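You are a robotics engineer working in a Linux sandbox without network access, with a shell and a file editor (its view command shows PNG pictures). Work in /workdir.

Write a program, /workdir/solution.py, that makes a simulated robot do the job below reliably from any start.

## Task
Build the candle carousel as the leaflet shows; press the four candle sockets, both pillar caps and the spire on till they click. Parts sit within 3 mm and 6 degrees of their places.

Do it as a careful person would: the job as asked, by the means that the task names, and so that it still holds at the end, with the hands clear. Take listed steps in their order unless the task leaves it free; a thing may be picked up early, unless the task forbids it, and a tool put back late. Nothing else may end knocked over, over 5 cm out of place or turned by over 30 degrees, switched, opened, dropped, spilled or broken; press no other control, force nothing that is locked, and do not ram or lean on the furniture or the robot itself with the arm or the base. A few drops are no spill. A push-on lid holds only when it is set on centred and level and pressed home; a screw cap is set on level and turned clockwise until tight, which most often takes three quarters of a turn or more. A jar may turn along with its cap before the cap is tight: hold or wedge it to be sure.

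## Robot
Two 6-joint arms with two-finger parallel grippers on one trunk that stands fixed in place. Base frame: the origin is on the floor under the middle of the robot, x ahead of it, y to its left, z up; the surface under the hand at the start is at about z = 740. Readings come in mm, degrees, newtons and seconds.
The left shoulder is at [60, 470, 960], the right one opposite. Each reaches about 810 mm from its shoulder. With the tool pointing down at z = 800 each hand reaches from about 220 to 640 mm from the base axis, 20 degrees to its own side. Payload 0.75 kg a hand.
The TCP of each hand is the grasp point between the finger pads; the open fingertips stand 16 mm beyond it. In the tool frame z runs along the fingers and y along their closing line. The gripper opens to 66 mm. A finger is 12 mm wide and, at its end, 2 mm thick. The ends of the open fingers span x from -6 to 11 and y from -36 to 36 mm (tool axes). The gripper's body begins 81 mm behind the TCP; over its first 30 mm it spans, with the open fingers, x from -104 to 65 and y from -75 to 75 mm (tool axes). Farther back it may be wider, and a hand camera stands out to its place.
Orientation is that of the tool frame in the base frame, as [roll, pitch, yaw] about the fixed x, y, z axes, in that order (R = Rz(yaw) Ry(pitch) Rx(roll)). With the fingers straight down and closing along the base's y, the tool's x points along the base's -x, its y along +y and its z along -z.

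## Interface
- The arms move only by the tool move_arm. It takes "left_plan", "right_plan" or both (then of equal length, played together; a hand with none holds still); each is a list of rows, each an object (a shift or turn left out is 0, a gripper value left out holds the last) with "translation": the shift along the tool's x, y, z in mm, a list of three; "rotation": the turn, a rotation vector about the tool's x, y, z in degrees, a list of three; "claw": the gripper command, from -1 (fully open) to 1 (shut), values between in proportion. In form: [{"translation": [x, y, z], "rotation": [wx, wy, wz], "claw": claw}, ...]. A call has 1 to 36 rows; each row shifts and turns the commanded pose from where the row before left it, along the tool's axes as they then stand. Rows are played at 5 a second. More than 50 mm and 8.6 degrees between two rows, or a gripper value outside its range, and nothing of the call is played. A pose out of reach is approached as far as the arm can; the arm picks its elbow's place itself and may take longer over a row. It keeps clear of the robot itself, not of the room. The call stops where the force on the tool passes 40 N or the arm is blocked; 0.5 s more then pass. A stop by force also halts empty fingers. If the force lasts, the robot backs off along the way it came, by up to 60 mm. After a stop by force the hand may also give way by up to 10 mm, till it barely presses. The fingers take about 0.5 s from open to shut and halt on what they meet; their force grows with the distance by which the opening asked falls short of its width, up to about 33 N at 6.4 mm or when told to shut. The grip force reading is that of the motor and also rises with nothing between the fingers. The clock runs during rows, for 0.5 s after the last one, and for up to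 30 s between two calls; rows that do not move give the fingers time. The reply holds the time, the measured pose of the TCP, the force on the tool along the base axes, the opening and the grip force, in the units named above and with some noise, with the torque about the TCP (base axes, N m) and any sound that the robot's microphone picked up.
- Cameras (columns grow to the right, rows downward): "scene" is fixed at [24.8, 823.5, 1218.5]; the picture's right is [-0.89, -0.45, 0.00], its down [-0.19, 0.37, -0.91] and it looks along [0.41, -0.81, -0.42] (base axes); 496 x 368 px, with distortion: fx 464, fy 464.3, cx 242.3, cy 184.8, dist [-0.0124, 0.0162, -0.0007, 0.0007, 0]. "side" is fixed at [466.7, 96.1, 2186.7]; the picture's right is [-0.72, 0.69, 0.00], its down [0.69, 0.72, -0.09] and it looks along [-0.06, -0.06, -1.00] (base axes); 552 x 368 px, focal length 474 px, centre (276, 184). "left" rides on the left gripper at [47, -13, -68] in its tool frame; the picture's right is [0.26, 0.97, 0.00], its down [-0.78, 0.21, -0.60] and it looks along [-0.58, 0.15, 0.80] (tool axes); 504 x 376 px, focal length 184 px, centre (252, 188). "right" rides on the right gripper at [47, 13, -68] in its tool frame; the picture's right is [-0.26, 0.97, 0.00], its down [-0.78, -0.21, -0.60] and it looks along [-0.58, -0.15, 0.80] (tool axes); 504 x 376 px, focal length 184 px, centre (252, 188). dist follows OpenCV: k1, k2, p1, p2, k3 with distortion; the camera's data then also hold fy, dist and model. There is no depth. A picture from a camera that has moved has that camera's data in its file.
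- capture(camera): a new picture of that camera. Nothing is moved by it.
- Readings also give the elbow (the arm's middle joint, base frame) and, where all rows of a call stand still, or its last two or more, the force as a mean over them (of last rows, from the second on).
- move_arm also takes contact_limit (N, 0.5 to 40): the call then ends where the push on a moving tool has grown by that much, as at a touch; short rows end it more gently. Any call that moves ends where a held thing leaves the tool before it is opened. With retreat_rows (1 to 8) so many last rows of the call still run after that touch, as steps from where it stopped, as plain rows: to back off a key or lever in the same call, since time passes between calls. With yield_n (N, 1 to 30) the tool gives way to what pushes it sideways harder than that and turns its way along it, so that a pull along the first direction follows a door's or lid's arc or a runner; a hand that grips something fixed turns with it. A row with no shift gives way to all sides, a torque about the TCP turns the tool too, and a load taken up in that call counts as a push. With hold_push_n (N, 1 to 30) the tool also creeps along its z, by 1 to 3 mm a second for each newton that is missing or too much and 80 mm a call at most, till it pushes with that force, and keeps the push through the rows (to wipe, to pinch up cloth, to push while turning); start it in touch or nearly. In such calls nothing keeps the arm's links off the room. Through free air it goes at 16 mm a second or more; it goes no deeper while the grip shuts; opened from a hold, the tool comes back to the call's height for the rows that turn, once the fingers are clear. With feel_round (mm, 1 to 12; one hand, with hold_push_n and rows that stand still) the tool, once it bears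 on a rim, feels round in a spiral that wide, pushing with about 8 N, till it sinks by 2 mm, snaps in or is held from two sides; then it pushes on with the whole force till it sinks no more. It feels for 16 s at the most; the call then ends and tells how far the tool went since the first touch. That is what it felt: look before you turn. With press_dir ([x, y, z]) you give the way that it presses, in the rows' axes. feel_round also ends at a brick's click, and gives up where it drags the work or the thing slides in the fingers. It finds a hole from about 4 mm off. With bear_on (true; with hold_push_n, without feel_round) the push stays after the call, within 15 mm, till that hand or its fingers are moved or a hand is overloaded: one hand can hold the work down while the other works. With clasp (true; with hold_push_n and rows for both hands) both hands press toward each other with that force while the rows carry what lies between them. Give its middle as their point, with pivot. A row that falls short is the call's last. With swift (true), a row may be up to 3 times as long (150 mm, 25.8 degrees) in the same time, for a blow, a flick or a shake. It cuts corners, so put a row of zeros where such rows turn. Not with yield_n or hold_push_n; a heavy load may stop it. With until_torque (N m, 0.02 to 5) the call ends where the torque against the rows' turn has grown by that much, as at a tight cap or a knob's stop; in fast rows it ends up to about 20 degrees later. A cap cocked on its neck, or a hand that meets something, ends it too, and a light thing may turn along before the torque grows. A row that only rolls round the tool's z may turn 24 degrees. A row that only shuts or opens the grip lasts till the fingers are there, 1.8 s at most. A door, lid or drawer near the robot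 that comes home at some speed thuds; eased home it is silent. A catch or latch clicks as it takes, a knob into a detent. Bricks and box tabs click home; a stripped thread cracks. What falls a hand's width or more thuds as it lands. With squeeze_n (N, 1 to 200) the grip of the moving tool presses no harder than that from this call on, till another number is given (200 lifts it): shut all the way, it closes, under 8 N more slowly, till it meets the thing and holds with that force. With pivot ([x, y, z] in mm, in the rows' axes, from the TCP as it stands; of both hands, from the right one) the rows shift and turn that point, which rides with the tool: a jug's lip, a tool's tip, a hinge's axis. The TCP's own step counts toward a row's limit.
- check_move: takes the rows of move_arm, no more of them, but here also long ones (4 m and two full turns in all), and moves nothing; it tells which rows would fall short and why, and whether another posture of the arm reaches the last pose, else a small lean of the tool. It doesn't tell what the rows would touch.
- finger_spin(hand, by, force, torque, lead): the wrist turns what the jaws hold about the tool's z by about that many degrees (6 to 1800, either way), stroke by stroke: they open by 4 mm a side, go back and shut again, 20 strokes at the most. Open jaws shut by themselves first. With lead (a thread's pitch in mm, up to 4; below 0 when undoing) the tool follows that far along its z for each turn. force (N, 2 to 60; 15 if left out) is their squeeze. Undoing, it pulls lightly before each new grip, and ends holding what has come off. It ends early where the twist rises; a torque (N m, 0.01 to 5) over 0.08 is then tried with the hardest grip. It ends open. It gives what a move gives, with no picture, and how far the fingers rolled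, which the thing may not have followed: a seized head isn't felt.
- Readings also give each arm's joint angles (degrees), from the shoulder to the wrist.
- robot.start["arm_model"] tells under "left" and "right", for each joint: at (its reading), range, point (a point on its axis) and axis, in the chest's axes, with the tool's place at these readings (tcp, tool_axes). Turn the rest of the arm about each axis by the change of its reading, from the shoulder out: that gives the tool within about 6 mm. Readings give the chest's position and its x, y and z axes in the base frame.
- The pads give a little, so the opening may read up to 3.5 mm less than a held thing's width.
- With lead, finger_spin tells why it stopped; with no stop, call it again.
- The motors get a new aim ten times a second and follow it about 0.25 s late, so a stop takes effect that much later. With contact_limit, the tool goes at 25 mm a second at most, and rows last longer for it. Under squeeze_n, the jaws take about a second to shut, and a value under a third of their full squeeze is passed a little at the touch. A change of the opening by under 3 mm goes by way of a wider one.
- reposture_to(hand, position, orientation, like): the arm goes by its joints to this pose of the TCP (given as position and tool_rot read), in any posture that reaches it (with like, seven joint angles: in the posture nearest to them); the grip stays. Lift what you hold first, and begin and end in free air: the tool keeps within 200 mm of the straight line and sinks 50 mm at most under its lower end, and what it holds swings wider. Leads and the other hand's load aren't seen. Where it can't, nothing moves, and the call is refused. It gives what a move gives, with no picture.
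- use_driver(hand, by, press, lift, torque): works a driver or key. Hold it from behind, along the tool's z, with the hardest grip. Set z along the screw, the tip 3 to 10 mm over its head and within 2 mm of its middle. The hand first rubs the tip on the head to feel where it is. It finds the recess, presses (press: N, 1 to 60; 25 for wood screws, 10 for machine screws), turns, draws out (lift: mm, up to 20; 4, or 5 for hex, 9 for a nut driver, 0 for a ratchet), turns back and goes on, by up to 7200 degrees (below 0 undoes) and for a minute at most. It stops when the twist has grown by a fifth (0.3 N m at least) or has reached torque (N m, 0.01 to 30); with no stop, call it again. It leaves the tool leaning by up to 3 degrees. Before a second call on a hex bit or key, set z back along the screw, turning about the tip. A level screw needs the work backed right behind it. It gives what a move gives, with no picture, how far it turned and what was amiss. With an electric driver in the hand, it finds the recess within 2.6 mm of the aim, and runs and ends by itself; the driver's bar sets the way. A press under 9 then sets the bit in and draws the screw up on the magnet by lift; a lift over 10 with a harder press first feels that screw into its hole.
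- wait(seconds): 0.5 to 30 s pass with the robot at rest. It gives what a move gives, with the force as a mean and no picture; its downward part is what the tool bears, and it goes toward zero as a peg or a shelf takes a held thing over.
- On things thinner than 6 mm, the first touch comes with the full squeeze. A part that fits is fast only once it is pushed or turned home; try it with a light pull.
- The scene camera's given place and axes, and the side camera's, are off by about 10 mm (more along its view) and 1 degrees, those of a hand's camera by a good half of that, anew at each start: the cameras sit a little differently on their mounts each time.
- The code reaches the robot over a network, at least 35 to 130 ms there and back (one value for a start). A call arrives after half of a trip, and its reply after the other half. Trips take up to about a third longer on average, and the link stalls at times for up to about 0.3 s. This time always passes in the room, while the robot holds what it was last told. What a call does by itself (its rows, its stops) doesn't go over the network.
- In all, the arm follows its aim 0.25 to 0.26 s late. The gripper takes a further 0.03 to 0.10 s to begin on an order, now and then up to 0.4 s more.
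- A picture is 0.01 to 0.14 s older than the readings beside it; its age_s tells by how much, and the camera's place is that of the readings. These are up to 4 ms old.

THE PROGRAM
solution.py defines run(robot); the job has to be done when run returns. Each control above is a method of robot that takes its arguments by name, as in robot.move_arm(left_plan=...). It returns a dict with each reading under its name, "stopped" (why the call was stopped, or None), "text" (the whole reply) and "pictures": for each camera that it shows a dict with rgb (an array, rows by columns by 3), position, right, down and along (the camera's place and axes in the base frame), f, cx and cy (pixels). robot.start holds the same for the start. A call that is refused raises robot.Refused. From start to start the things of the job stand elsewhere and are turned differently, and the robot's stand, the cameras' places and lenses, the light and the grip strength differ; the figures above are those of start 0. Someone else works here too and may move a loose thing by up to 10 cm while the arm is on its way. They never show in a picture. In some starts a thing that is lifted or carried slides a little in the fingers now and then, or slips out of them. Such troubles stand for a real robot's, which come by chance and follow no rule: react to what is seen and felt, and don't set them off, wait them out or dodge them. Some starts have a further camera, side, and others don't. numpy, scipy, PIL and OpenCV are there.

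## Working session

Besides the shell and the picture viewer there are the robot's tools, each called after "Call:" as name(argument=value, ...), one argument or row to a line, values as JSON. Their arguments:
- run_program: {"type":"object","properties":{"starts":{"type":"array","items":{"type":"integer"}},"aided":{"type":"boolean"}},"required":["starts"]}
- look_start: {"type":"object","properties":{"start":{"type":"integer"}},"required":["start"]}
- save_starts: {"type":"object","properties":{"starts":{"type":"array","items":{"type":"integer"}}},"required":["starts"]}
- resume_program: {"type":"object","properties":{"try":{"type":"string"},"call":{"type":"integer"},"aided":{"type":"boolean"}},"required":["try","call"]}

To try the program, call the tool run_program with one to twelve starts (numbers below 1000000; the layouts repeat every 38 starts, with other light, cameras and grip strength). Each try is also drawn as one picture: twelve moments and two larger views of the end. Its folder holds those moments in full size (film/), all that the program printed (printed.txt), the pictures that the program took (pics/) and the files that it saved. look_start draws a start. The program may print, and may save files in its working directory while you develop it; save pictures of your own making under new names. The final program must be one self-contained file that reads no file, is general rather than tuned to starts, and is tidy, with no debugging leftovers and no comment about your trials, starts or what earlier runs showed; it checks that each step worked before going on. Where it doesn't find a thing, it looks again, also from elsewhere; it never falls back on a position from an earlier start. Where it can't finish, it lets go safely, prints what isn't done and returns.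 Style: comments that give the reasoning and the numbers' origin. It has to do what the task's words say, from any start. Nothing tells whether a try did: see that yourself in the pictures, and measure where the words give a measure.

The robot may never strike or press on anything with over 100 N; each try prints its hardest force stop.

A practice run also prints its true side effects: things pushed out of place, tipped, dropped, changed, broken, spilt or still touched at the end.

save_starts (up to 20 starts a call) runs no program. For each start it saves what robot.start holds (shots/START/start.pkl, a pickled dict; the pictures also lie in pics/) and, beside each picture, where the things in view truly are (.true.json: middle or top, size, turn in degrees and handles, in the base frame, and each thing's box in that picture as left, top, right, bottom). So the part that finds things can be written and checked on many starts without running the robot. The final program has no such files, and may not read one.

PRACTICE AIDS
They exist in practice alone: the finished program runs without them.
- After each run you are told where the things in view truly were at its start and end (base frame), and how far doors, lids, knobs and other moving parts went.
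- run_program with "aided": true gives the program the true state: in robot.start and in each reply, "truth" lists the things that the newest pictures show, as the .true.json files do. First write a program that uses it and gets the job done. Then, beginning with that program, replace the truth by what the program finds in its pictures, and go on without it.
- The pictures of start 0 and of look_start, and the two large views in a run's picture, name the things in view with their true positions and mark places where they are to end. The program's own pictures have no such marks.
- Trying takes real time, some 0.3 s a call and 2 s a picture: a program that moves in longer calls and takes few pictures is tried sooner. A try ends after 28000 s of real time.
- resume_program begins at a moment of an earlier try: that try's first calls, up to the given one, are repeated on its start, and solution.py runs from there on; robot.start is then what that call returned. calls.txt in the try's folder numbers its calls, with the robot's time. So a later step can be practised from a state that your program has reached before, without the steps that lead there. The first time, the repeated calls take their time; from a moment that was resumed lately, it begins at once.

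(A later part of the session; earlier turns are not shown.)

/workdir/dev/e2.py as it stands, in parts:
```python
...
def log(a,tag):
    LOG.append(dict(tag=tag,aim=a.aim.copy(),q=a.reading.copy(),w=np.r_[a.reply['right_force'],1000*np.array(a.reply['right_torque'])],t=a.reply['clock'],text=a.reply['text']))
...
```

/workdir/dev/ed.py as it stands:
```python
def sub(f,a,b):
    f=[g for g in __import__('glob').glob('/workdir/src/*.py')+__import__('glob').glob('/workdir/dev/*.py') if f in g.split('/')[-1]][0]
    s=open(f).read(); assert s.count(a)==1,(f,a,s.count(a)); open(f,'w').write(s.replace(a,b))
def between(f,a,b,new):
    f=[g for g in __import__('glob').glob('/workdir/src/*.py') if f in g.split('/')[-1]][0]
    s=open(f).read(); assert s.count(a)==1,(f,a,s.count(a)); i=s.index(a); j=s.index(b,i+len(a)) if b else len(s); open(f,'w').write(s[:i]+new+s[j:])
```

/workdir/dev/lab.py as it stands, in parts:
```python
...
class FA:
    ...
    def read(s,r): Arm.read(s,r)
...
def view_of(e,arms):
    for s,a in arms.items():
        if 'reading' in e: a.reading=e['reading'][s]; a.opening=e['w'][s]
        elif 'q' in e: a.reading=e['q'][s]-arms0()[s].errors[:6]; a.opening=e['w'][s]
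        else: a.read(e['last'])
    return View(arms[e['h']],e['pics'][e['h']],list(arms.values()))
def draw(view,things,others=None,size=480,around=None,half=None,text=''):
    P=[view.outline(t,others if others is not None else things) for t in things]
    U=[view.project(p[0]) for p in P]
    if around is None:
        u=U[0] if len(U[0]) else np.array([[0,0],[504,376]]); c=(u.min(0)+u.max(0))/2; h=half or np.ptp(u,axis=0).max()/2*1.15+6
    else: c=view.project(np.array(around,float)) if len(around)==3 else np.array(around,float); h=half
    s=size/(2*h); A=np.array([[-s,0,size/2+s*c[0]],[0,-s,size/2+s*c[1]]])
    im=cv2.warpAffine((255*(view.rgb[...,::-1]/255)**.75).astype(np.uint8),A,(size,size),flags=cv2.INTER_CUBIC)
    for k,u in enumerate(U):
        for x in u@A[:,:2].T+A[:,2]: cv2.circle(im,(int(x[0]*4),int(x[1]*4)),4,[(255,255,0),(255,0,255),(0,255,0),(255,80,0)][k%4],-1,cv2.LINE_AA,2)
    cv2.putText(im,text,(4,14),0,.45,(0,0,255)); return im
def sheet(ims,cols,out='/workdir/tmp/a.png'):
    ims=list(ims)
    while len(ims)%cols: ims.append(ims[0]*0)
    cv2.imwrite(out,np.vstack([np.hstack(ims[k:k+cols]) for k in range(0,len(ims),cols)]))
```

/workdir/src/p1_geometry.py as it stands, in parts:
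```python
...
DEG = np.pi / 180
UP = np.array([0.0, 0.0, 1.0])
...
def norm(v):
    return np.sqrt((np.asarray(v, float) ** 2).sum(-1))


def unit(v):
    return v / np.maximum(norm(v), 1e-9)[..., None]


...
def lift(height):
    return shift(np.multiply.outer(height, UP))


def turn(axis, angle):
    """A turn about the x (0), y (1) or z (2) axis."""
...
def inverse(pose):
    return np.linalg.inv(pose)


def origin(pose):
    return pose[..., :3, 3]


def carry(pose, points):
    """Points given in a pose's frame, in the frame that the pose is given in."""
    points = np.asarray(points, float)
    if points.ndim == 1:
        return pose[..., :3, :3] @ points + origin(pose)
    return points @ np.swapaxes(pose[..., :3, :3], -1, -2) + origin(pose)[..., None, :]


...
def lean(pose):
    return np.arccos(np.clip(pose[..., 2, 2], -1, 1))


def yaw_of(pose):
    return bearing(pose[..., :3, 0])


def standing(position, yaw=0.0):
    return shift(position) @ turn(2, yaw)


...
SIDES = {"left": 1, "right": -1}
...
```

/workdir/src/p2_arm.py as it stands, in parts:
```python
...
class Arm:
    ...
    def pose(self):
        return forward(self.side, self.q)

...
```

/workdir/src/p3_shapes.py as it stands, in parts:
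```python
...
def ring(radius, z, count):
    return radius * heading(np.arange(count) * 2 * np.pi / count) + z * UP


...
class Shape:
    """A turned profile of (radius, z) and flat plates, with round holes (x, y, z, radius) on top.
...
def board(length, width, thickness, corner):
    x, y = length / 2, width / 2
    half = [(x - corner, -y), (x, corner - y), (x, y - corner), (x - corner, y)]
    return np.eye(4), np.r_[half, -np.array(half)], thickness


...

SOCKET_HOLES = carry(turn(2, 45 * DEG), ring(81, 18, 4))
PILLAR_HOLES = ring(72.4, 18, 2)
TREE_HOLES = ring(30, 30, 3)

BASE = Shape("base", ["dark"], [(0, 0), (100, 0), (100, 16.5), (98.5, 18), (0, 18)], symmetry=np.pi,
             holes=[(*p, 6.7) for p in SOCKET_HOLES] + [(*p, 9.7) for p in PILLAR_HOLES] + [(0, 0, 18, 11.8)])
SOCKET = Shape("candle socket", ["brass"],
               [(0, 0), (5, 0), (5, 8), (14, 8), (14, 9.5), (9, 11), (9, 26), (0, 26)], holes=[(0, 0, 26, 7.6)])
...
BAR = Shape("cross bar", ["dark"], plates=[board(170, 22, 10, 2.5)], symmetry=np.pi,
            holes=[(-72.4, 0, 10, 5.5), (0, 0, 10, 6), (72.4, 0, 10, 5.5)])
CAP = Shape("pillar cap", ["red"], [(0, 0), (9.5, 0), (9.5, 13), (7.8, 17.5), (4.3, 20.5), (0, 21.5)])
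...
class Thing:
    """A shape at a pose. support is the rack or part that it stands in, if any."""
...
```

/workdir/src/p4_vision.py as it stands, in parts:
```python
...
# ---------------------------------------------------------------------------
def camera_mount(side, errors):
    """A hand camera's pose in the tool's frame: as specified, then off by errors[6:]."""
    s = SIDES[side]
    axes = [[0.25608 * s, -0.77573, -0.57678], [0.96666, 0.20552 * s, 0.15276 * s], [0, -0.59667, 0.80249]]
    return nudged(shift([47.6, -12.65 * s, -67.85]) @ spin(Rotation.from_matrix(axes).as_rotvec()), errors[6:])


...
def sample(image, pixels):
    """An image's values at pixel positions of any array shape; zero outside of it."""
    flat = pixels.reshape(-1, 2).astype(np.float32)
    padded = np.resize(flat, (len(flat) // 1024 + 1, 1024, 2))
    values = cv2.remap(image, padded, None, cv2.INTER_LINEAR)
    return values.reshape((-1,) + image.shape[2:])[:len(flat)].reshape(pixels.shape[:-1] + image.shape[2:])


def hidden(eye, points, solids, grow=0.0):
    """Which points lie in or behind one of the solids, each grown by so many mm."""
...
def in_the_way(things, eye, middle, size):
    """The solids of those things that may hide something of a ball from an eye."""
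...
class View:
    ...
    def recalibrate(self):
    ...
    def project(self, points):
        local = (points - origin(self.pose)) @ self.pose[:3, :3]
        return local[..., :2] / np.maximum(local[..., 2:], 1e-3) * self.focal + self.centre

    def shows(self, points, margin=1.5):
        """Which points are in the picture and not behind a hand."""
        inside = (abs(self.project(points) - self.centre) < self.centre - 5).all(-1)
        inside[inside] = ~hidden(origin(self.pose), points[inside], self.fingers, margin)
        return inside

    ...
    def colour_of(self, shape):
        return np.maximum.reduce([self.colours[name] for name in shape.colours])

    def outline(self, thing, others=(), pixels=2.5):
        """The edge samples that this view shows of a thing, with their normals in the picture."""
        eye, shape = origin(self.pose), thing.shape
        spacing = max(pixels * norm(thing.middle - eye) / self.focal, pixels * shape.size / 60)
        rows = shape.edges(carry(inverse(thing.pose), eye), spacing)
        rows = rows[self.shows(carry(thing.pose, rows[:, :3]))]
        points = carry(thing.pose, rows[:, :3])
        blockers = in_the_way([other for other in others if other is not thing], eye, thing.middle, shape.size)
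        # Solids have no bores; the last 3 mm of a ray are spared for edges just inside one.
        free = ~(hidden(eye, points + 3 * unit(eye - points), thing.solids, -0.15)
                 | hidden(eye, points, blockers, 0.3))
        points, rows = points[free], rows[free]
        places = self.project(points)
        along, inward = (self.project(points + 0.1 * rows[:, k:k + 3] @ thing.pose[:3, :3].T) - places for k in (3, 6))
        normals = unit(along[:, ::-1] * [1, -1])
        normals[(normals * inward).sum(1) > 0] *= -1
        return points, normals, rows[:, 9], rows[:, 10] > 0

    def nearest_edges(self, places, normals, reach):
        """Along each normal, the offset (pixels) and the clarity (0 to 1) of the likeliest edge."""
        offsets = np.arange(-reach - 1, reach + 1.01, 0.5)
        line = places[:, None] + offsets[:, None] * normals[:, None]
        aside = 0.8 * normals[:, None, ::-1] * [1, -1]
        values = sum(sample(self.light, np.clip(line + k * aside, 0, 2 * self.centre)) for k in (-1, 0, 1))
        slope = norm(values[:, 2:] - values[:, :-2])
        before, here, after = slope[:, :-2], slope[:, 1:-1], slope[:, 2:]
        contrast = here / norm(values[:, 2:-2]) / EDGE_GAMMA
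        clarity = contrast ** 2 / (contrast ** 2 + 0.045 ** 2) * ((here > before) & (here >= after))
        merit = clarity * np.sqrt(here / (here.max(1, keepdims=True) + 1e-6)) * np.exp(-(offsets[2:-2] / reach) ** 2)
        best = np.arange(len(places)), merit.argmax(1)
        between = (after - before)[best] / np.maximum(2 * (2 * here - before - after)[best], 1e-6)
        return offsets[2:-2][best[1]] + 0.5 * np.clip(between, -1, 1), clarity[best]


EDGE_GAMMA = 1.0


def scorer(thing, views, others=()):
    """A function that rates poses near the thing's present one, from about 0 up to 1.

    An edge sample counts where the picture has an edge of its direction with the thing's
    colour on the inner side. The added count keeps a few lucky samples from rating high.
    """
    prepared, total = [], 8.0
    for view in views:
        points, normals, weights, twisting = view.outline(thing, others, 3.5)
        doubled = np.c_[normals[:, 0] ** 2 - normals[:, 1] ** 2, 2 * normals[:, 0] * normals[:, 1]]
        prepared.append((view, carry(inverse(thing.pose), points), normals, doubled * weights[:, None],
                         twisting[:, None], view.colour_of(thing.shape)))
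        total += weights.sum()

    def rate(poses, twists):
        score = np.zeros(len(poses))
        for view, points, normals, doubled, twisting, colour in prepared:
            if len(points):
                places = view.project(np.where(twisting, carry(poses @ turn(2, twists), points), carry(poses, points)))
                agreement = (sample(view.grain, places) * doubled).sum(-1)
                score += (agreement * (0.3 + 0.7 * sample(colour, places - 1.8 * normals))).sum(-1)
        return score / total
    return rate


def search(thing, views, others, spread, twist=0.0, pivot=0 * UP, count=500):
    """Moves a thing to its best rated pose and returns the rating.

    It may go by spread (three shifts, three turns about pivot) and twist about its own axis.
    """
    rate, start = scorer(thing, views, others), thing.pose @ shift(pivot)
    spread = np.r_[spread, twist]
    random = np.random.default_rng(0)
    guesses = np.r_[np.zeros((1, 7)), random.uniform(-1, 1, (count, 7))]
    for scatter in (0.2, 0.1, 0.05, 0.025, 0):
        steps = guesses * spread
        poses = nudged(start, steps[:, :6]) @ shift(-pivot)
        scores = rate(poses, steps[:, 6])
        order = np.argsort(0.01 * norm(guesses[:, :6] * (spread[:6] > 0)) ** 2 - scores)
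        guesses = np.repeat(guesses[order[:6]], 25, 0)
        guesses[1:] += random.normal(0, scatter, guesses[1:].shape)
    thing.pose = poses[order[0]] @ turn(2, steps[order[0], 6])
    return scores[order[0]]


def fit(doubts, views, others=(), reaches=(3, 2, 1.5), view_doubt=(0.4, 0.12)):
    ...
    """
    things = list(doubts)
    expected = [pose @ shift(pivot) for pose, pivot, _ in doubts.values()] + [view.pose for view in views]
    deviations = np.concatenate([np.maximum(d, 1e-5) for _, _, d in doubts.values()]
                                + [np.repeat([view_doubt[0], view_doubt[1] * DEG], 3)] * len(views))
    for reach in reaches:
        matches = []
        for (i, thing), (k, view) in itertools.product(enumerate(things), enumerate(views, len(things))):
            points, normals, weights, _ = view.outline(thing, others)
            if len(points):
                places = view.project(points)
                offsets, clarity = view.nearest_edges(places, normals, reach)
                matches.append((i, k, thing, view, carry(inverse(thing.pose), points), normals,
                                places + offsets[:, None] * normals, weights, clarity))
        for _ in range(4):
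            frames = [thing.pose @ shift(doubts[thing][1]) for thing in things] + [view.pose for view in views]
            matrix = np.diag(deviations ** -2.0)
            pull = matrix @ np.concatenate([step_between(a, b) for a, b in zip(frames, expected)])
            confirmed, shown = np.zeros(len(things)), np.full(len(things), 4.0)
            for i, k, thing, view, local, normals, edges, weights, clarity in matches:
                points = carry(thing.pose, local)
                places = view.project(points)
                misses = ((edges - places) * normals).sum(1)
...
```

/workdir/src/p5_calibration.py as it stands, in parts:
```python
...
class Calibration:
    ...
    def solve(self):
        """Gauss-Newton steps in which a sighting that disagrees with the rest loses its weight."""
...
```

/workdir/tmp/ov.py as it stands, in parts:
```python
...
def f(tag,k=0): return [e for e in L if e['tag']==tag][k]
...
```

View /workdir/tmp/a.png

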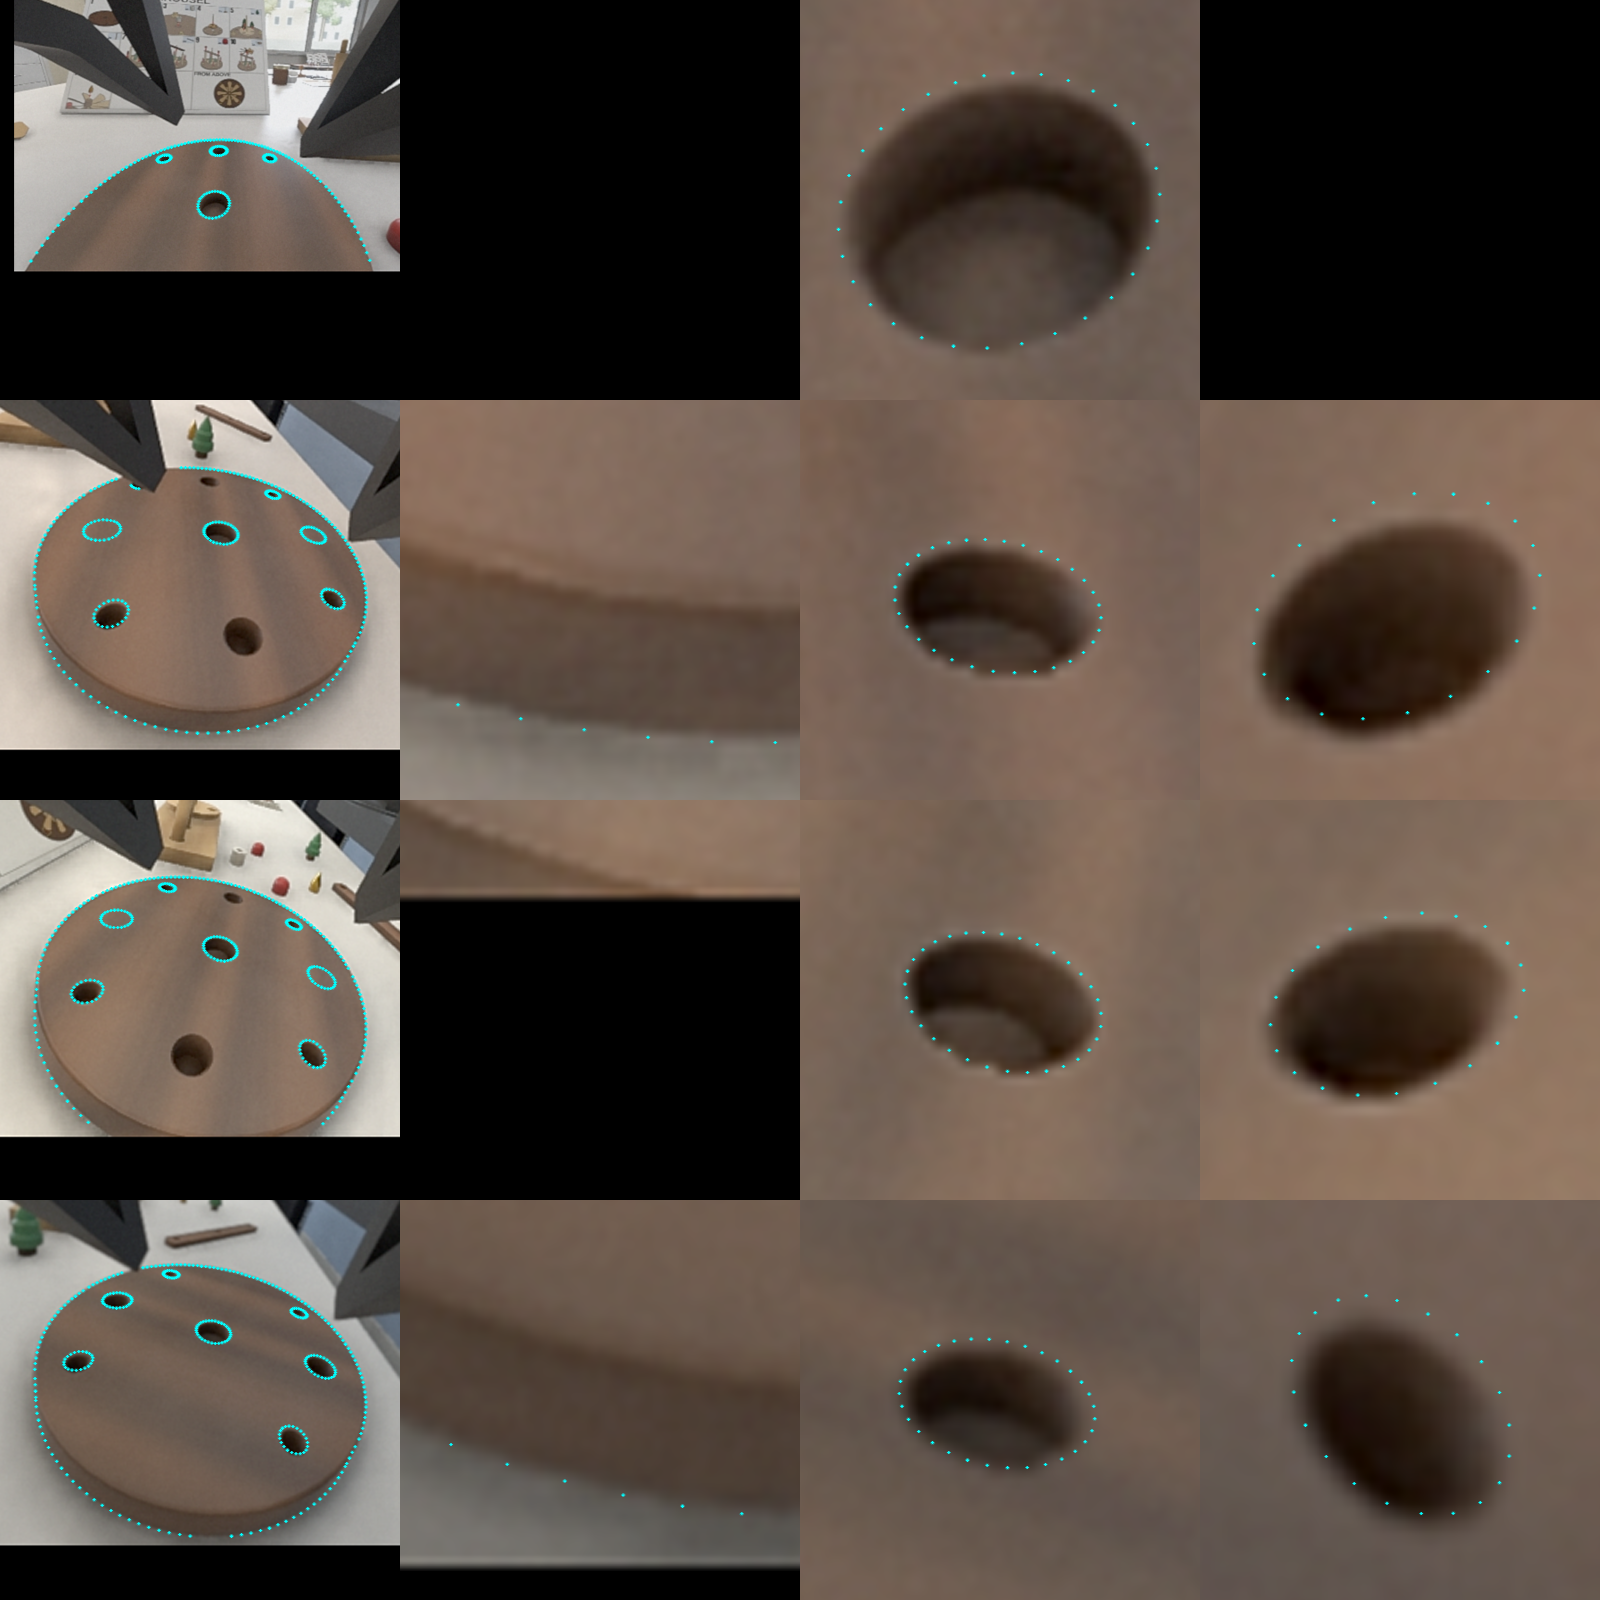

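```bash
cd /workdir && python3 - <<'E'
import sys; sys.path.insert(0,'/workdir/dev')
from ed import *
between('p4','    def outline(self','    def nearest_edges','''    def outline(self, thing, others=(), pixels=2.5):
        """The edge samples of a thing that this view shows, about so many pixels apart.

        Returns short strokes along the edges in the thing's frame, their weights and
        whether a twist moves them.
        """
        eye, shape = origin(self.pose), thing.shape
        spacing = pixels * max(norm(thing.middle - eye) / self.focal, shape.size / 80)
        rows = shape.edges(carry(inverse(thing.pose), eye), spacing)
        rows = rows[self.shows(carry(thing.pose, rows[:, :3]))]
        points = carry(thing.pose, rows[:, :3])
        blockers = in_the_way([other for other in others if other is not thing], eye, thing.middle, shape.size)
        # Solids have no bores; the last 3 mm of a ray are spared for edges just inside one.
        rows = rows[~(hidden(eye, points + 3 * unit(eye - points), thing.solids, -0.15)
                      | hidden(eye, points, blockers, 0.3))]
        strokes = np.array([rows[:, :3], rows[:, :3] + 0.1 * rows[:, 3:6]])
        places, normals = self.trace(thing.pose, strokes)
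        inward = self.project(carry(thing.pose, rows[:, :3] + 0.1 * rows[:, 6:9])) - places
        strokes[1] -= 0.2 * rows[:, 3:6] * ((normals * inward).sum(1) > 0)[:, None]
        return strokes, rows[:, 9], rows[:, 10] > 0

    def trace(self, pose, strokes):
        """Where strokes fall in the picture, and their normals, which point off the material."""
        places, ahead = (self.project(carry(pose, points)) for points in strokes)
        return places, unit((ahead - places)[..., ::-1] * [1, -1])

''')
between('p4','    prepared, total = [], 8.0','def search(','''    prepared = [(view, view.colour_of(thing.shape), *view.outline(thing, others, 3.5)) for view in views]
    total = 8 + sum(weights.sum() for _, _, _, weights, _ in prepared)

    def rate(poses, twists):
        score = np.zeros(len(poses))
        for view, colour, strokes, weights, twisting in prepared:
            for chosen, frames in ((twisting, poses @ turn(2, twists)), (~twisting, poses)):
                if chosen.any():
                    places, normals = view.trace(frames, strokes[:, chosen])
                    grain, x, y = sample(view.grain, places), normals[..., 0], normals[..., 1]
                    agreement = grain[..., 0] * (x * x - y * y) + grain[..., 1] * 2 * x * y
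                    score += agreement * (0.3 + 0.7 * sample(colour, places - 1.8 * normals)) @ weights[chosen]
        return score / total
    return rate


''')
between('p4','            points, normals, weights, _ = view.outline(thing, others)','        for _ in range(4):','''            strokes, weights, _ = view.outline(thing, others)
            if len(weights):
                places, normals = view.trace(thing.pose, strokes)
                offsets, clarity = view.nearest_edges(places, normals, reach)
                edges = places + offsets[:, None] * normals
                matches.append((i, k, thing, view, strokes[0], normals, edges, weights, clarity))
''')
sub('lab','U=[view.project(p[0]) for p in P]','U=[view.trace(t.pose,p[0])[0] for t,p in zip(things,P)]')
E
cat >> dev/lab.py <<'E'
def fitshape(make,x0,groups,sig=3.,vd=(.4,.12),iters=4,reach=2,verbose=True):
    """groups: list of (thing, views, doubt6[, others]); returns params (last = edge bias px is printed only)"""
    x=np.array(x0,float); n=len(x); init=[g[0].pose.copy() for g in groups]
    for it in range(iters):
        sh=make(*x); alt=[make(*(x+.25*e)) for e in np.eye(n)]
        H=np.diag(np.r_[np.ones(n)/np.square(sig),1e6]); g=H@np.r_[x0-x,0]; R=[]
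        for (t,V,d,*O),p0 in zip(groups,init):
            O=O[0] if O else []
            t.shape=sh
            for v in V: v.recalibrate()
            fit({t:(p0,0*UP,d)},V,O,(reach+1,reach),vd); rows=[];res=[];W=[]
            for k,v in enumerate(V):
                s,w,_=v.outline(t,O,1.5)
                if len(w)<3: continue
                u,nn=v.trace(t.pose,s); off,cl=v.nearest_edges(u,nn,reach); J=np.zeros((len(u),n+7+6*len(V)))
                for j,a in enumerate(alt):
                    u2,n2=v.trace(t.pose,v.outline(Thing(a,t.pose),[],.4)[0])
                    D=((u[:,None]-u2)**2).sum(2)+30*(1-nn@n2.T); m=D.argmin(1); J[:,j]=((u2[m]-u)*(n2[m]+nn)/2).sum(1)/.25; cl=cl*(D.min(1)<1.5)
                P=carry(t.pose,s[0]); sl=((v.project(P+.01*np.eye(3)[:,None])-u)*nn).sum(2).T/.01; J[:,n]=1
                J[:,n+1:n+7]=np.c_[sl,np.cross(P-origin(t.pose),sl)]; J[:,n+7+6*k:n+13+6*k]=np.c_[sl,np.cross(P-origin(v.pose),sl)]
                rows.append(J);res.append(off);W.append(w*cl/(1+(off/(.4*reach))**2)**2/.36)
            J=np.vstack(rows);r=np.concatenate(res);W=np.concatenate(W); R.append(r[W>.1])
            A=J.T@(J*W[:,None])+np.diag(np.r_[np.zeros(n+1),np.maximum(d,1e-5)**-2.,np.tile(np.repeat([vd[0],vd[1]*DEG],3),len(V))**-2.]); b=J.T@(W*r)
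            S=np.linalg.solve(A[n+1:,n+1:],np.c_[A[n+1:,:n+1],b[n+1:]]); H+=A[:n+1,:n+1]-A[:n+1,n+1:]@S[:,:-1]; g+=b[:n+1]-A[:n+1,n+1:]@S[:,-1]
        x+=np.linalg.solve(H,g)[:n]; H2=H.copy(); H2[n,n]-=1e6-1
    if verbose: print(sh.name,x,'+-',np.sqrt(np.diag(inverse(H)))[:n],'mad %.3f'%np.median(abs(np.concatenate(R))),'bias %.2f'%np.linalg.solve(H2,g)[n])
    for g in groups: g[0].shape=make(*x)
    return x
E
cat > tmp/cal3.py <<'E'
import sys; sys.path.insert(0,'dev')
import lab
from lab import *
lab.TRACE=lambda *a:None
lab.EDGE_GAMMA=float(sys.argv[1])
def make(rs,rp,r1,r2,r3,dz,bt,bb):
    return Shape("base", ["dark"], [(0, 0), (100-bb, 0),(100,bb), (100, 18-bt), (100-bt, 18), (0, 18)], symmetry=np.pi,
             holes=[(*p, r1) for p in carry(turn(2, 45 * DEG), ring(rs, 18-dz, 4))] + [(*p, r2) for p in ring(rp,18-dz,2)] + [(0, 0, 18-dz, r3)])
for run in ('006_start0','008_start4','008_start15','008_start18','008_start20','008_start23'):
    L=pickle.load(open(f'runs/{run}/log.pkl','rb')); A={s:FA(s) for s in SIDES}
    E=[e for e in L if e['kind']=='cap' and e['tag']=='cal']
    E.sort(key=lambda e:e['pics'][e['h']]['position'][2])
    t=[t for t in E[0]['truth'] if t['name']=='carousel base'][0]
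    base=Thing(BASE,standing([t['centre'][0]+20,t['centre'][1]-20,740])); C=Calibration(list(A.values()),base); C.solve=lambda:None
    for e in E[:36:2]: C.add(view_of(e,A))
    fitshape(make,[81,72.4,6,9,11,.7,1.5,.8],[(Thing(BASE,v.pose@r),[v],np.array([9,9,9,.1,.1,.1])) for v,_,r,_ in C.sightings],iters=3)
E
(timeout 500 python3 tmp/cal3.py 2.2 > tmp/o2.txt 2>&1 &) ; timeout 500 python3 tmp/cal3.py 1.0; sleep 5; cat tmp/o2.txt
```

```text
base [80.79 72.14  5.79  8.73 10.94 -0.2   1.33  3.63] +- [0.04 0.04 0.02 0.02 0.03 0.16 0.18 0.2 ] mad 0.114 bias 0.32
base [80.97 72.35  6.    8.96 11.1  -0.03  1.19  3.15] +- [0.04 0.05 0.02 0.02 0.03 0.23 0.25 0.28] mad 0.090 bias 0.19
base [80.9  72.25  6.05  9.04 11.18 -0.09  1.23  3.34] +- [0.04 0.04 0.02 0.02 0.03 0.15 0.17 0.18] mad 0.092 bias 0.24
base [80.85 72.27  6.03  9.   11.06 -0.35  0.95  3.58] +- [0.04 0.04 0.02 0.02 0.03 0.14 0.16 0.17] mad 0.086 bias 0.19
base [80.9  72.19  5.53  8.47 10.69 -0.35  1.27  3.62] +- [0.05 0.05 0.03 0.03 0.04 0.26 0.27 0.32] mad 0.113 bias 0.47
base [80.89 72.27  5.8   8.71 10.82 -0.24  1.28  3.37] +- [0.03 0.04 0.02 0.02 0.03 0.15 0.16 0.18] mad 0.116 bias 0.38
base [80.77 72.15  6.09  9.01 11.15 -0.05  1.33  3.48] +- [0.03 0.04 0.02 0.02 0.02 0.16 0.18 0.2 ] mad 0.091 bias 0.19
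base [80.91 72.28  6.17  9.11 11.21 -0.11  1.09  3.34] +- [0.04 0.05 0.02 0.02 0.03 0.23 0.25 0.27] mad 0.077 bias 0.17
base [80.84 72.21  6.19  9.15 11.25 -0.14  1.19  3.5 ] +- [0.03 0.04 0.02 0.02 0.03 0.14 0.16 0.18] mad 0.080 bias 0.21
base [80.83 72.25  6.17  9.12 11.17 -0.27  0.99  3.56] +- [0.03 0.04 0.02 0.02 0.03 0.14 0.16 0.17] mad 0.078 bias 0.13
base [80.81 72.16  5.99  8.9  11.03  0.05  1.45  3.27] +- [0.04 0.04 0.02 0.03 0.03 0.23 0.25 0.29] mad 0.088 bias 0.25
base [80.8  72.18  6.11  9.04 11.09 -0.2   1.15  3.5 ] +- [0.03 0.04 0.02 0.02 0.03 0.14 0.16 0.18] mad 0.090 bias 0.22
```

```bash
cd /workdir && python3 - <<'E'
s=open('tmp/cal3.py').read()
s=s.replace("def make(rs,rp,r1,r2,r3,dz,bt,bb):","def make(R,br,r1,r2,r3,btz,bt,bb,rs=80.6,rp=72,dz=0):").replace("[(0, 0), (100-bb, 0),(100,bb), (100, 18-bt), (100-bt, 18), (0, 18)]","[(0, 0), (R-br, 0),(R,bb), (R, 18-btz), (R-bt, 18), (0, 18)]").replace("[81,72.4,6,9,11,.7,1.5,.8]","[99.7,3,6,9,11,1.5,1.5,3]")
open('tmp/cal3.py','w').write(s)
E
(timeout 500 python3 tmp/cal3.py 3 > tmp/o2.txt 2>&1 &) ; timeout 500 python3 tmp/cal3.py 2.2; sleep 5; cat tmp/o2.txt
```

```text
base [99.85  2.34  6.08  9.   11.12  1.56  1.47  3.58] +- [0.04 0.77 0.02 0.02 0.02 0.07 0.08 0.09] mad 0.095 bias 0.17
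base [99.67  3.    6.15  9.08 11.17  1.32  1.26  3.38] +- [0.05 3.   0.02 0.02 0.03 0.08 0.12 0.12] mad 0.079 bias 0.16
base [99.75  3.01  6.17  9.12 11.22  1.48  1.33  3.48] +- [0.04 3.   0.02 0.02 0.03 0.07 0.08 0.08] mad 0.080 bias 0.18
base [99.71  3.    6.15  9.09 11.14  1.36  1.41  3.38] +- [0.04 3.   0.02 0.02 0.03 0.07 0.09 0.07] mad 0.082 bias 0.12
base [99.82  3.    5.98  8.88 11.01  1.64  1.33  3.47] +- [0.04 3.   0.02 0.03 0.03 0.09 0.1  0.11] mad 0.088 bias 0.22
base [99.76  3.    6.09  9.02 11.07  1.54  1.34  3.4 ] +- [0.03 3.   0.02 0.02 0.03 0.07 0.07 0.08] mad 0.093 bias 0.19
base [99.88  2.37  6.21  9.12 11.22  1.5   1.37  3.58] +- [0.04 0.8  0.02 0.02 0.02 0.07 0.07 0.09] mad 0.090 bias 0.12
base [99.7   3.01  6.23  9.15 11.23  1.29  1.27  3.4 ] +- [0.05 3.   0.02 0.02 0.03 0.08 0.12 0.12] mad 0.074 bias 0.14
base [99.77  3.    6.25  9.19 11.26  1.46  1.33  3.51] +- [0.04 3.   0.02 0.02 0.03 0.07 0.08 0.08] mad 0.078 bias 0.16
base [99.74  3.    6.21  9.15 11.19  1.37  1.37  3.41] +- [0.04 3.   0.02 0.02 0.03 0.07 0.08 0.07] mad 0.080 bias 0.10
base [99.89  3.    6.18  9.09 11.18  1.59  1.1   3.5 ] +- [0.04 3.   0.02 0.02 0.03 0.1  0.08 0.11] mad 0.083 bias 0.12
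base [99.82  3.    6.23  9.17 11.22  1.47  1.22  3.46] +- [0.03 3.   0.02 0.02 0.03 0.07 0.07 0.08] mad 0.087 bias 0.12
```

```bash
cd /workdir && python3 - <<'E'
import sys; sys.path.insert(0,'/workdir/dev')
from ed import *
sub('p3','ring(81, 18, 4)','ring(80.6, 18, 4)'); sub('p3','ring(72.4, 18, 2)','ring(72, 18, 2)')
between('p3','BASE = Shape(','SOCKET = ','''BASE = Shape("base", ["dark"], [(0, 0), (93, 0), (99.75, 3.5), (99.75, 16.5), (98.4, 18), (0, 18)],
             holes=[(*p, 6.15) for p in SOCKET_HOLES] + [(*p, 9.1) for p in PILLAR_HOLES] + [(0, 0, 18, 11.15)],
             symmetry=np.pi)
''')
sub('p3','(-72.4, 0, 10, 5.5), (0, 0, 10, 6), (72.4','(-72, 0, 10, 5.5), (0, 0, 10, 6), (72')
sub('p4','EDGE_GAMMA = 1.0\n\n\n','')
sub('p4','def camera_mount(','''GAMMA = 2.4  # the lens blurs light, not pixel values, so edges are measured in light


def camera_mount(''')
s=open('src/p4_vision.py').read().replace('EDGE_GAMMA','GAMMA'); open('src/p4_vision.py','w').write(s)
E
timeout 500 python3 tmp/cal.py 1.0
```

```text
006_start0 51 52 t5.5 truth [442.0, 23.0] 178.0 [442.4   19.85  -2.82] [443.69  20.79  -2.52] pred rms [0.5  0.48 0.35] res [ 2.72  5.33 48.24]
    [-0.57 -0.07  0.03  0.49 -1.36  0.7  -4.75  1.07  4.67 -0.1  -0.12  0.05] [-0.03 -0.33 -0.19]
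    [-0.07 -0.3   0.65 -0.55 -0.73  1.4  -1.31  1.89  4.76 -0.46 -0.18  0.09] [-0.6  -1.25  1.37]
008_start4 49 52 t5.3 truth [393.0, 28.0] -89.0 [390.58  30.43  91.02] [390.93  30.07  91.04] pred rms [0.48 1.31 0.22] res [ 2.95  5.02 80.84]
    [-1.27  0.27 -0.11  3.73  0.26 -0.01 -0.35 -2.21  1.57  0.18  0.13  0.01] [-0.14  0.17 -0.12]
    [-1.23 -0.08  0.09  3.26  0.96 -0.51 -3.27  6.27  0.92 -0.55 -0.61 -0.07] [ 0.36 -0.2  -0.32]
008_start15 49 52 t5.2 truth [446.0, 80.0] -98.0 [444.61  85.55 -96.76] [444.66  84.88 -96.72] pred rms [0.56 0.49 0.36] res [ 2.81  6.12 31.58]
    [ 1.79 -0.35  0.48 -2.55  1.9   0.25 -0.02  0.31  0.94  0.22 -0.17  0.02] [-0.66  0.62  0.45]
    [-0.15 -0.25  0.35  2.25 -1.69  0.45  2.19  0.87 -7.2  -0.36 -0.26  0.03] [ 0.36 -0.49 -0.68]
008_start18 47 52 t4.9 truth [455.0, 124.0] -89.0 [455.11 123.78 -88.89] [455.39 123.55 -88.83] pred rms [1.76 2.08 0.26] res [  2.14  31.96 390.98]
    [  0.58   0.02  -0.16  -1.49   0.21  -0.52 -10.05   4.33   8.22   0.06  -0.42  -0.05] [-0.41  0.16 -0.35]
    [-0.33 -0.46  0.62  0.73 -0.72 -0.98  8.17 -4.29  2.5  -0.12 -0.33 -0.04] [ 0.1  -0.37 -0.99]
008_start20 51 52 t5.3 truth [434.0, 87.0] -17.0 [433.05  80.44 -17.44] [434.26  81.11 -17.51] pred rms [0.75 0.6  0.41] res [ 3.41  6.46 12.92]
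    [-1.14 -0.28  0.32  0.63 -2.18 -0.15  2.98 -0.86 -3.28 -0.29  0.16 -0.01] [-0.19  0.41 -0.53]
    [-1.16 -0.51  0.22  0.99  2.59  1.85  2.59  1.7   4.28 -0.08  0.22  0.13] [-0.72  0.04 -0.25]
008_start23 49 52 t5.9 truth [508.0, 33.0] -97.0 [509.56  39.09  83.37] [508.95  38.28  83.32] pred rms [0.86 0.39 0.35] res [ 2.73  5.33 24.5 ]
    [ 0.35 -0.17  0.3   0.55  0.37  0.08 -3.27 -3.27  7.24 -0.12 -0.52  0.03] [-0.02 -0.05 -0.17]
    [ 0.92 -0.18  0.34 -0.74 -2.31  1.87  2.58 -3.94 -1.4   0.38  0.06  0.16] [0.54 0.11 0.47]
```

```bash
cd /workdir && cat > tmp/ov2.py <<'E'
import sys; sys.path.insert(0,'tmp')
from ov import *
for s,e in pickle.load(open('tmp/cal0.pkl','rb')).items(): A[s].errors=e
def G(sh,p,y,E,d=[3,3,3,.002,.002,.1],O=[]):
    V=[view_of(e,A) for e in E]; t=Thing(sh,standing(p,y*DEG))
    s=search(t,V,O,[4,4,2,0,0,0],{TURNTABLE:1.1,FAN:.4}.get(sh,.02))
    q,M=fit({t:(t.pose,0*UP,d)},V,O)
    print('   ',sh.name,'%.2f'%s,q,origin(t.pose)-p,'%.1f %.1f'%(lean(t.pose)/DEG,yaw_of(t.pose)/DEG))
    return t,V,np.array(d),O
H=[.7,.7,2,.02,.02,.1]
ims=[]
def go(make,x,groups,show=(0,)):
    fitshape(make,x,groups,sig=1.5,iters=6,reach=2.5)
    for k in show: ims.append(draw(groups[k][1][0],[groups[k][0]],size=380))
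go(lambda rf,zf,r,ri,zl,rl:Shape("socket",["brass"],[(0,0),(5,0),(5,8),(11,8),(rf,zf),(r,zf+.01),(r,zl),(rl,26),(0,26)],holes=[(0,0,26,ri)]),[14,10,8.8,7.6,24,9.3],
  [G(SOCKET,[321,373,750],0,[f('socket pre'),L6[230],L6[228],L6[236]]),G(SOCKET,[311,318,750],0,[f('socket pre'),L6[228],L6[236]])])
go(lambda r,z,z2,c:Shape("candle",["red"],[(0,0),(r-c,0),(r,c),(r,z),(.7,z2),(.6,73),(0,73)]),[6.5,60,68,1],
  [G(CANDLE,[378,364,787.5],0,[f('red candle up')]),G(CANDLE,[387,81,779],0,[f('red candle hover')])])
go(lambda r,c,zi,ri:Shape("bush",["white"],[(0,0),(r-c,0),(r,c),(r,20),(0,20)],holes=[(0,0,zi,ri)]),[10,.8,18.5,4.3],[G(BUSH,[289,-295,740],0,[f('bush pre'),L6[249],L6[251]])])
go(lambda r0,z0,r1,z1,r2,z2,z3,r3,z4,z5:Shape("tree",["green"],[(0,0),(r0-.8,0),(r0,.8),(r0,z0),(r1,z0),(r1,z1),(r2,z2),(r2,z3),(r3,z4),(r3,z5),(0,52)]),[8,10,13,17,10.5,22,31,8,35,39],[G(TREE,[265,-202,740],0,[f('tree pre'),L6[269],L6[271],L6[273]])])
go(lambda r,z,r2,z2,z3,z4:Shape("cap",["red"],[(0,0),(r,0),(r,z),(r2,z2),(4.3,z3),(0,z4)]),[9.5,13,7.8,17.5,20.5,21.5],[G(CAP,[415,-114,740],0,[L6[281],L6[277],L6[279]])])
go(lambda r,z,z2:Shape("spire",["brass"],[(0,0),(r,0),(r,z),(0,z2)]),[6.5,15,33],[G(SPIRE,[417.5,-421.5,740],0,[L6[257],L6[255]])])
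go(lambda r,z,rp,c,c2:Shape("pillar",["wood"],[(0,0),(r-c,0),(r,c),(r,z),(rp,z),(rp,148-c2),(rp-c2,148),(0,148)]),[8,128,4,1,1.5],[G(PILLAR,[370,27,761],0,[f('pillar hover')],[3,3,3,.02,.02,1]),G(PILLAR,[559,-199,744],0,[f('pillar pre'),L6[293],L6[295]])])
go(lambda R,z0,z1,r,z2,rp,Rh,rh:Shape("tt",["wood","brass"],[(0,0),(4,0),(4,z0),(R,z0),(R,z1),(r,z1),(r,z2),(rp,z2),(rp,189),(1,191),(0,191)],holes=[(*p,rh) for p in ring(Rh,z1,3)]),[46,22,30,4,150,2.2,30,9.2],[G(TURNTABLE,[548,-288,749],-98,[f('turntable pre'),L6[287],L6[285],L6[289],L6[293]])])
go(lambda l,w,c,r1,r2:Shape("bar",["dark"],plates=[board(l,w,10,c)],holes=[(-72,0,10,r1),(0,0,10,r2),(72,0,10,r1)]),[170,22,2.5,5.5,6],[G(BAR,[378,-256,740],-62,[L6[261],L6[263],L6[265],L6[281]])])
def fan(w0,x1,w1,x2,w2,z,a,r,h,rb,z0):
    half=np.array([(11,w0),(x1,w1),(x2,w2)]); o=np.r_[half*[1,-1],half[::-1]]
    return Shape("fan",["wood","dark"],[(0,z0),(r,z0),(r,h),(0,h)],[(turn(2,k*45*DEG)@lift(z)@turn(0,a*5*DEG)@lift(-.8),o,1.6) for k in range(8)],holes=[(0,0,h,rb)])
go(fan,[3.5,70,15.5,79.5,7,11,7,11,32,2.6,0],[G(FAN,[538,360,740],-136,[L6[244],L6[240],L6[242],L6[234]])])
go(lambda l,w,c:Shape("crack",["wood"],plates=[board(l*3,w*3,18,c)]),[72,33.5,2.5],[G(CANDLE_RACK,[333,285,740],-100.5,[L6[230],L6[228],L6[236],L6[234],f('socket pre'),L6[96]])])
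go(lambda l,w,c:Shape("prack",["wood"],plates=[board(l*3,w*3,18,c)]),[77,33,2.5],[G(PILLAR_RACK,[556,-226,740],-98,[L6[289],L6[287],L6[293],L6[295],L6[285]])])
sheet(ims,4)
E
timeout 550 python3 tmp/ov2.py
```

```text
    candle socket 0.54 [0.86] [ 4.39 -1.93 -1.01] 0.1 2.6
    candle socket 0.50 [0.82] [ 3.76 -2.65 -1.17] 0.1 -1.9
socket [14.07  9.88  9.    7.69 24.7   9.06] +- [0.04 0.06 0.03 0.02 1.43 0.03] mad 0.122 bias 0.09
    candle 0.44 [0.94] [ 5.54 -1.65 -0.93] 0.2 -0.4
    candle 0.43 [0.62] [ 6.07 -6.04 -1.9 ] 0.1 -0.3
candle [ 6.35 60.45 68.08  1.63] +- [0.11 0.3  0.21 1.14] mad 0.300 bias 0.30
    bush 0.54 [0.77] [ 0.55 -0.88 -0.25] 0.0 -1.0
bush [ 9.96  0.75 18.9   4.17] +- [0.07 0.21 0.09 0.04] mad 0.142 bias -0.08
    tree 0.45 [0.73] [ 0.24 -1.31  0.45] 0.0 0.9
tree [ 7.81 11.43 12.74 19.26 10.32 22.09 31.02  7.67 33.84 38.44] +- [0.07 0.11 0.05 0.17 0.04 0.43 0.16 0.06 0.29 0.21] mad 0.114 bias 0.11
    pillar cap 0.78 [0.96] [ 2.91 -1.5  -1.23] 0.0 4.8
cap [ 9.84 11.43  8.53 15.55 19.31 21.5 ] +- [0.08 0.58 0.24 0.45 0.33 1.5 ] mad 0.069 bias -0.13
    spire 0.46 [0.88] [ 0.19 -2.16 -1.68] 0.0 -0.5
spire [ 6.94 12.32 31.14] +- [0.11 0.53 0.54] mad 0.111 bias -0.48
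    pillar 0.42 [0.46] [ 2.03 -0.97 -0.88] 0.6 -50.9
    pillar 0.36 [0.77] [ 1.48 -2.93  1.2 ] 0.1 -4.1
pillar [  7.86 128.82   3.87   5.31   1.86] +- [0.05 0.21 0.05 0.93 0.31] mad 0.283 bias -0.06
    turntable 0.55 [0.83] [ 0.65 -3.08 -7.56] 0.1 -67.9
tt [ 45.72  28.    28.47   3.97 150.3    2.14  31.13   9.14] +- [0.07 0.26 0.17 0.02 0.19 0.03 0.06 0.03] mad 0.104 bias -0.00
    cross bar 0.69 [0.89] [ 0.18 -1.61 -0.99] 0.1 -61.9
bar [169.11  21.44   3.04   5.41   6.07] +- [0.18 0.04 0.15 0.03 0.03] mad 0.209 bias -0.16
    fan 0.55 [0.68] [ 3.76 -2.78 -0.05] 0.2 -136.8
fan [ 2.83 73.07 15.61 78.48  2.85 11.71  6.52 11.91 31.92  2.33  0.03] +- [0.03 0.26 0.06 0.28 0.23 0.75 0.03 0.05 0.75 0.05 0.77] mad 0.263 bias -0.22
    candle rack 0.50 [0.75] [ 1.61  0.45 -0.55] 0.0 -100.7
crack [72.91 33.8   2.66] +- [0.24 0.09 0.23] mad 0.202 bias 0.10
    pillar rack 0.50 [0.84] [ 1.05 -0.78  0.41] 0.1 -97.9
prack [76.02 32.97  2.37] +- [0.25 0.11 0.27] mad 0.167 bias 0.24
```

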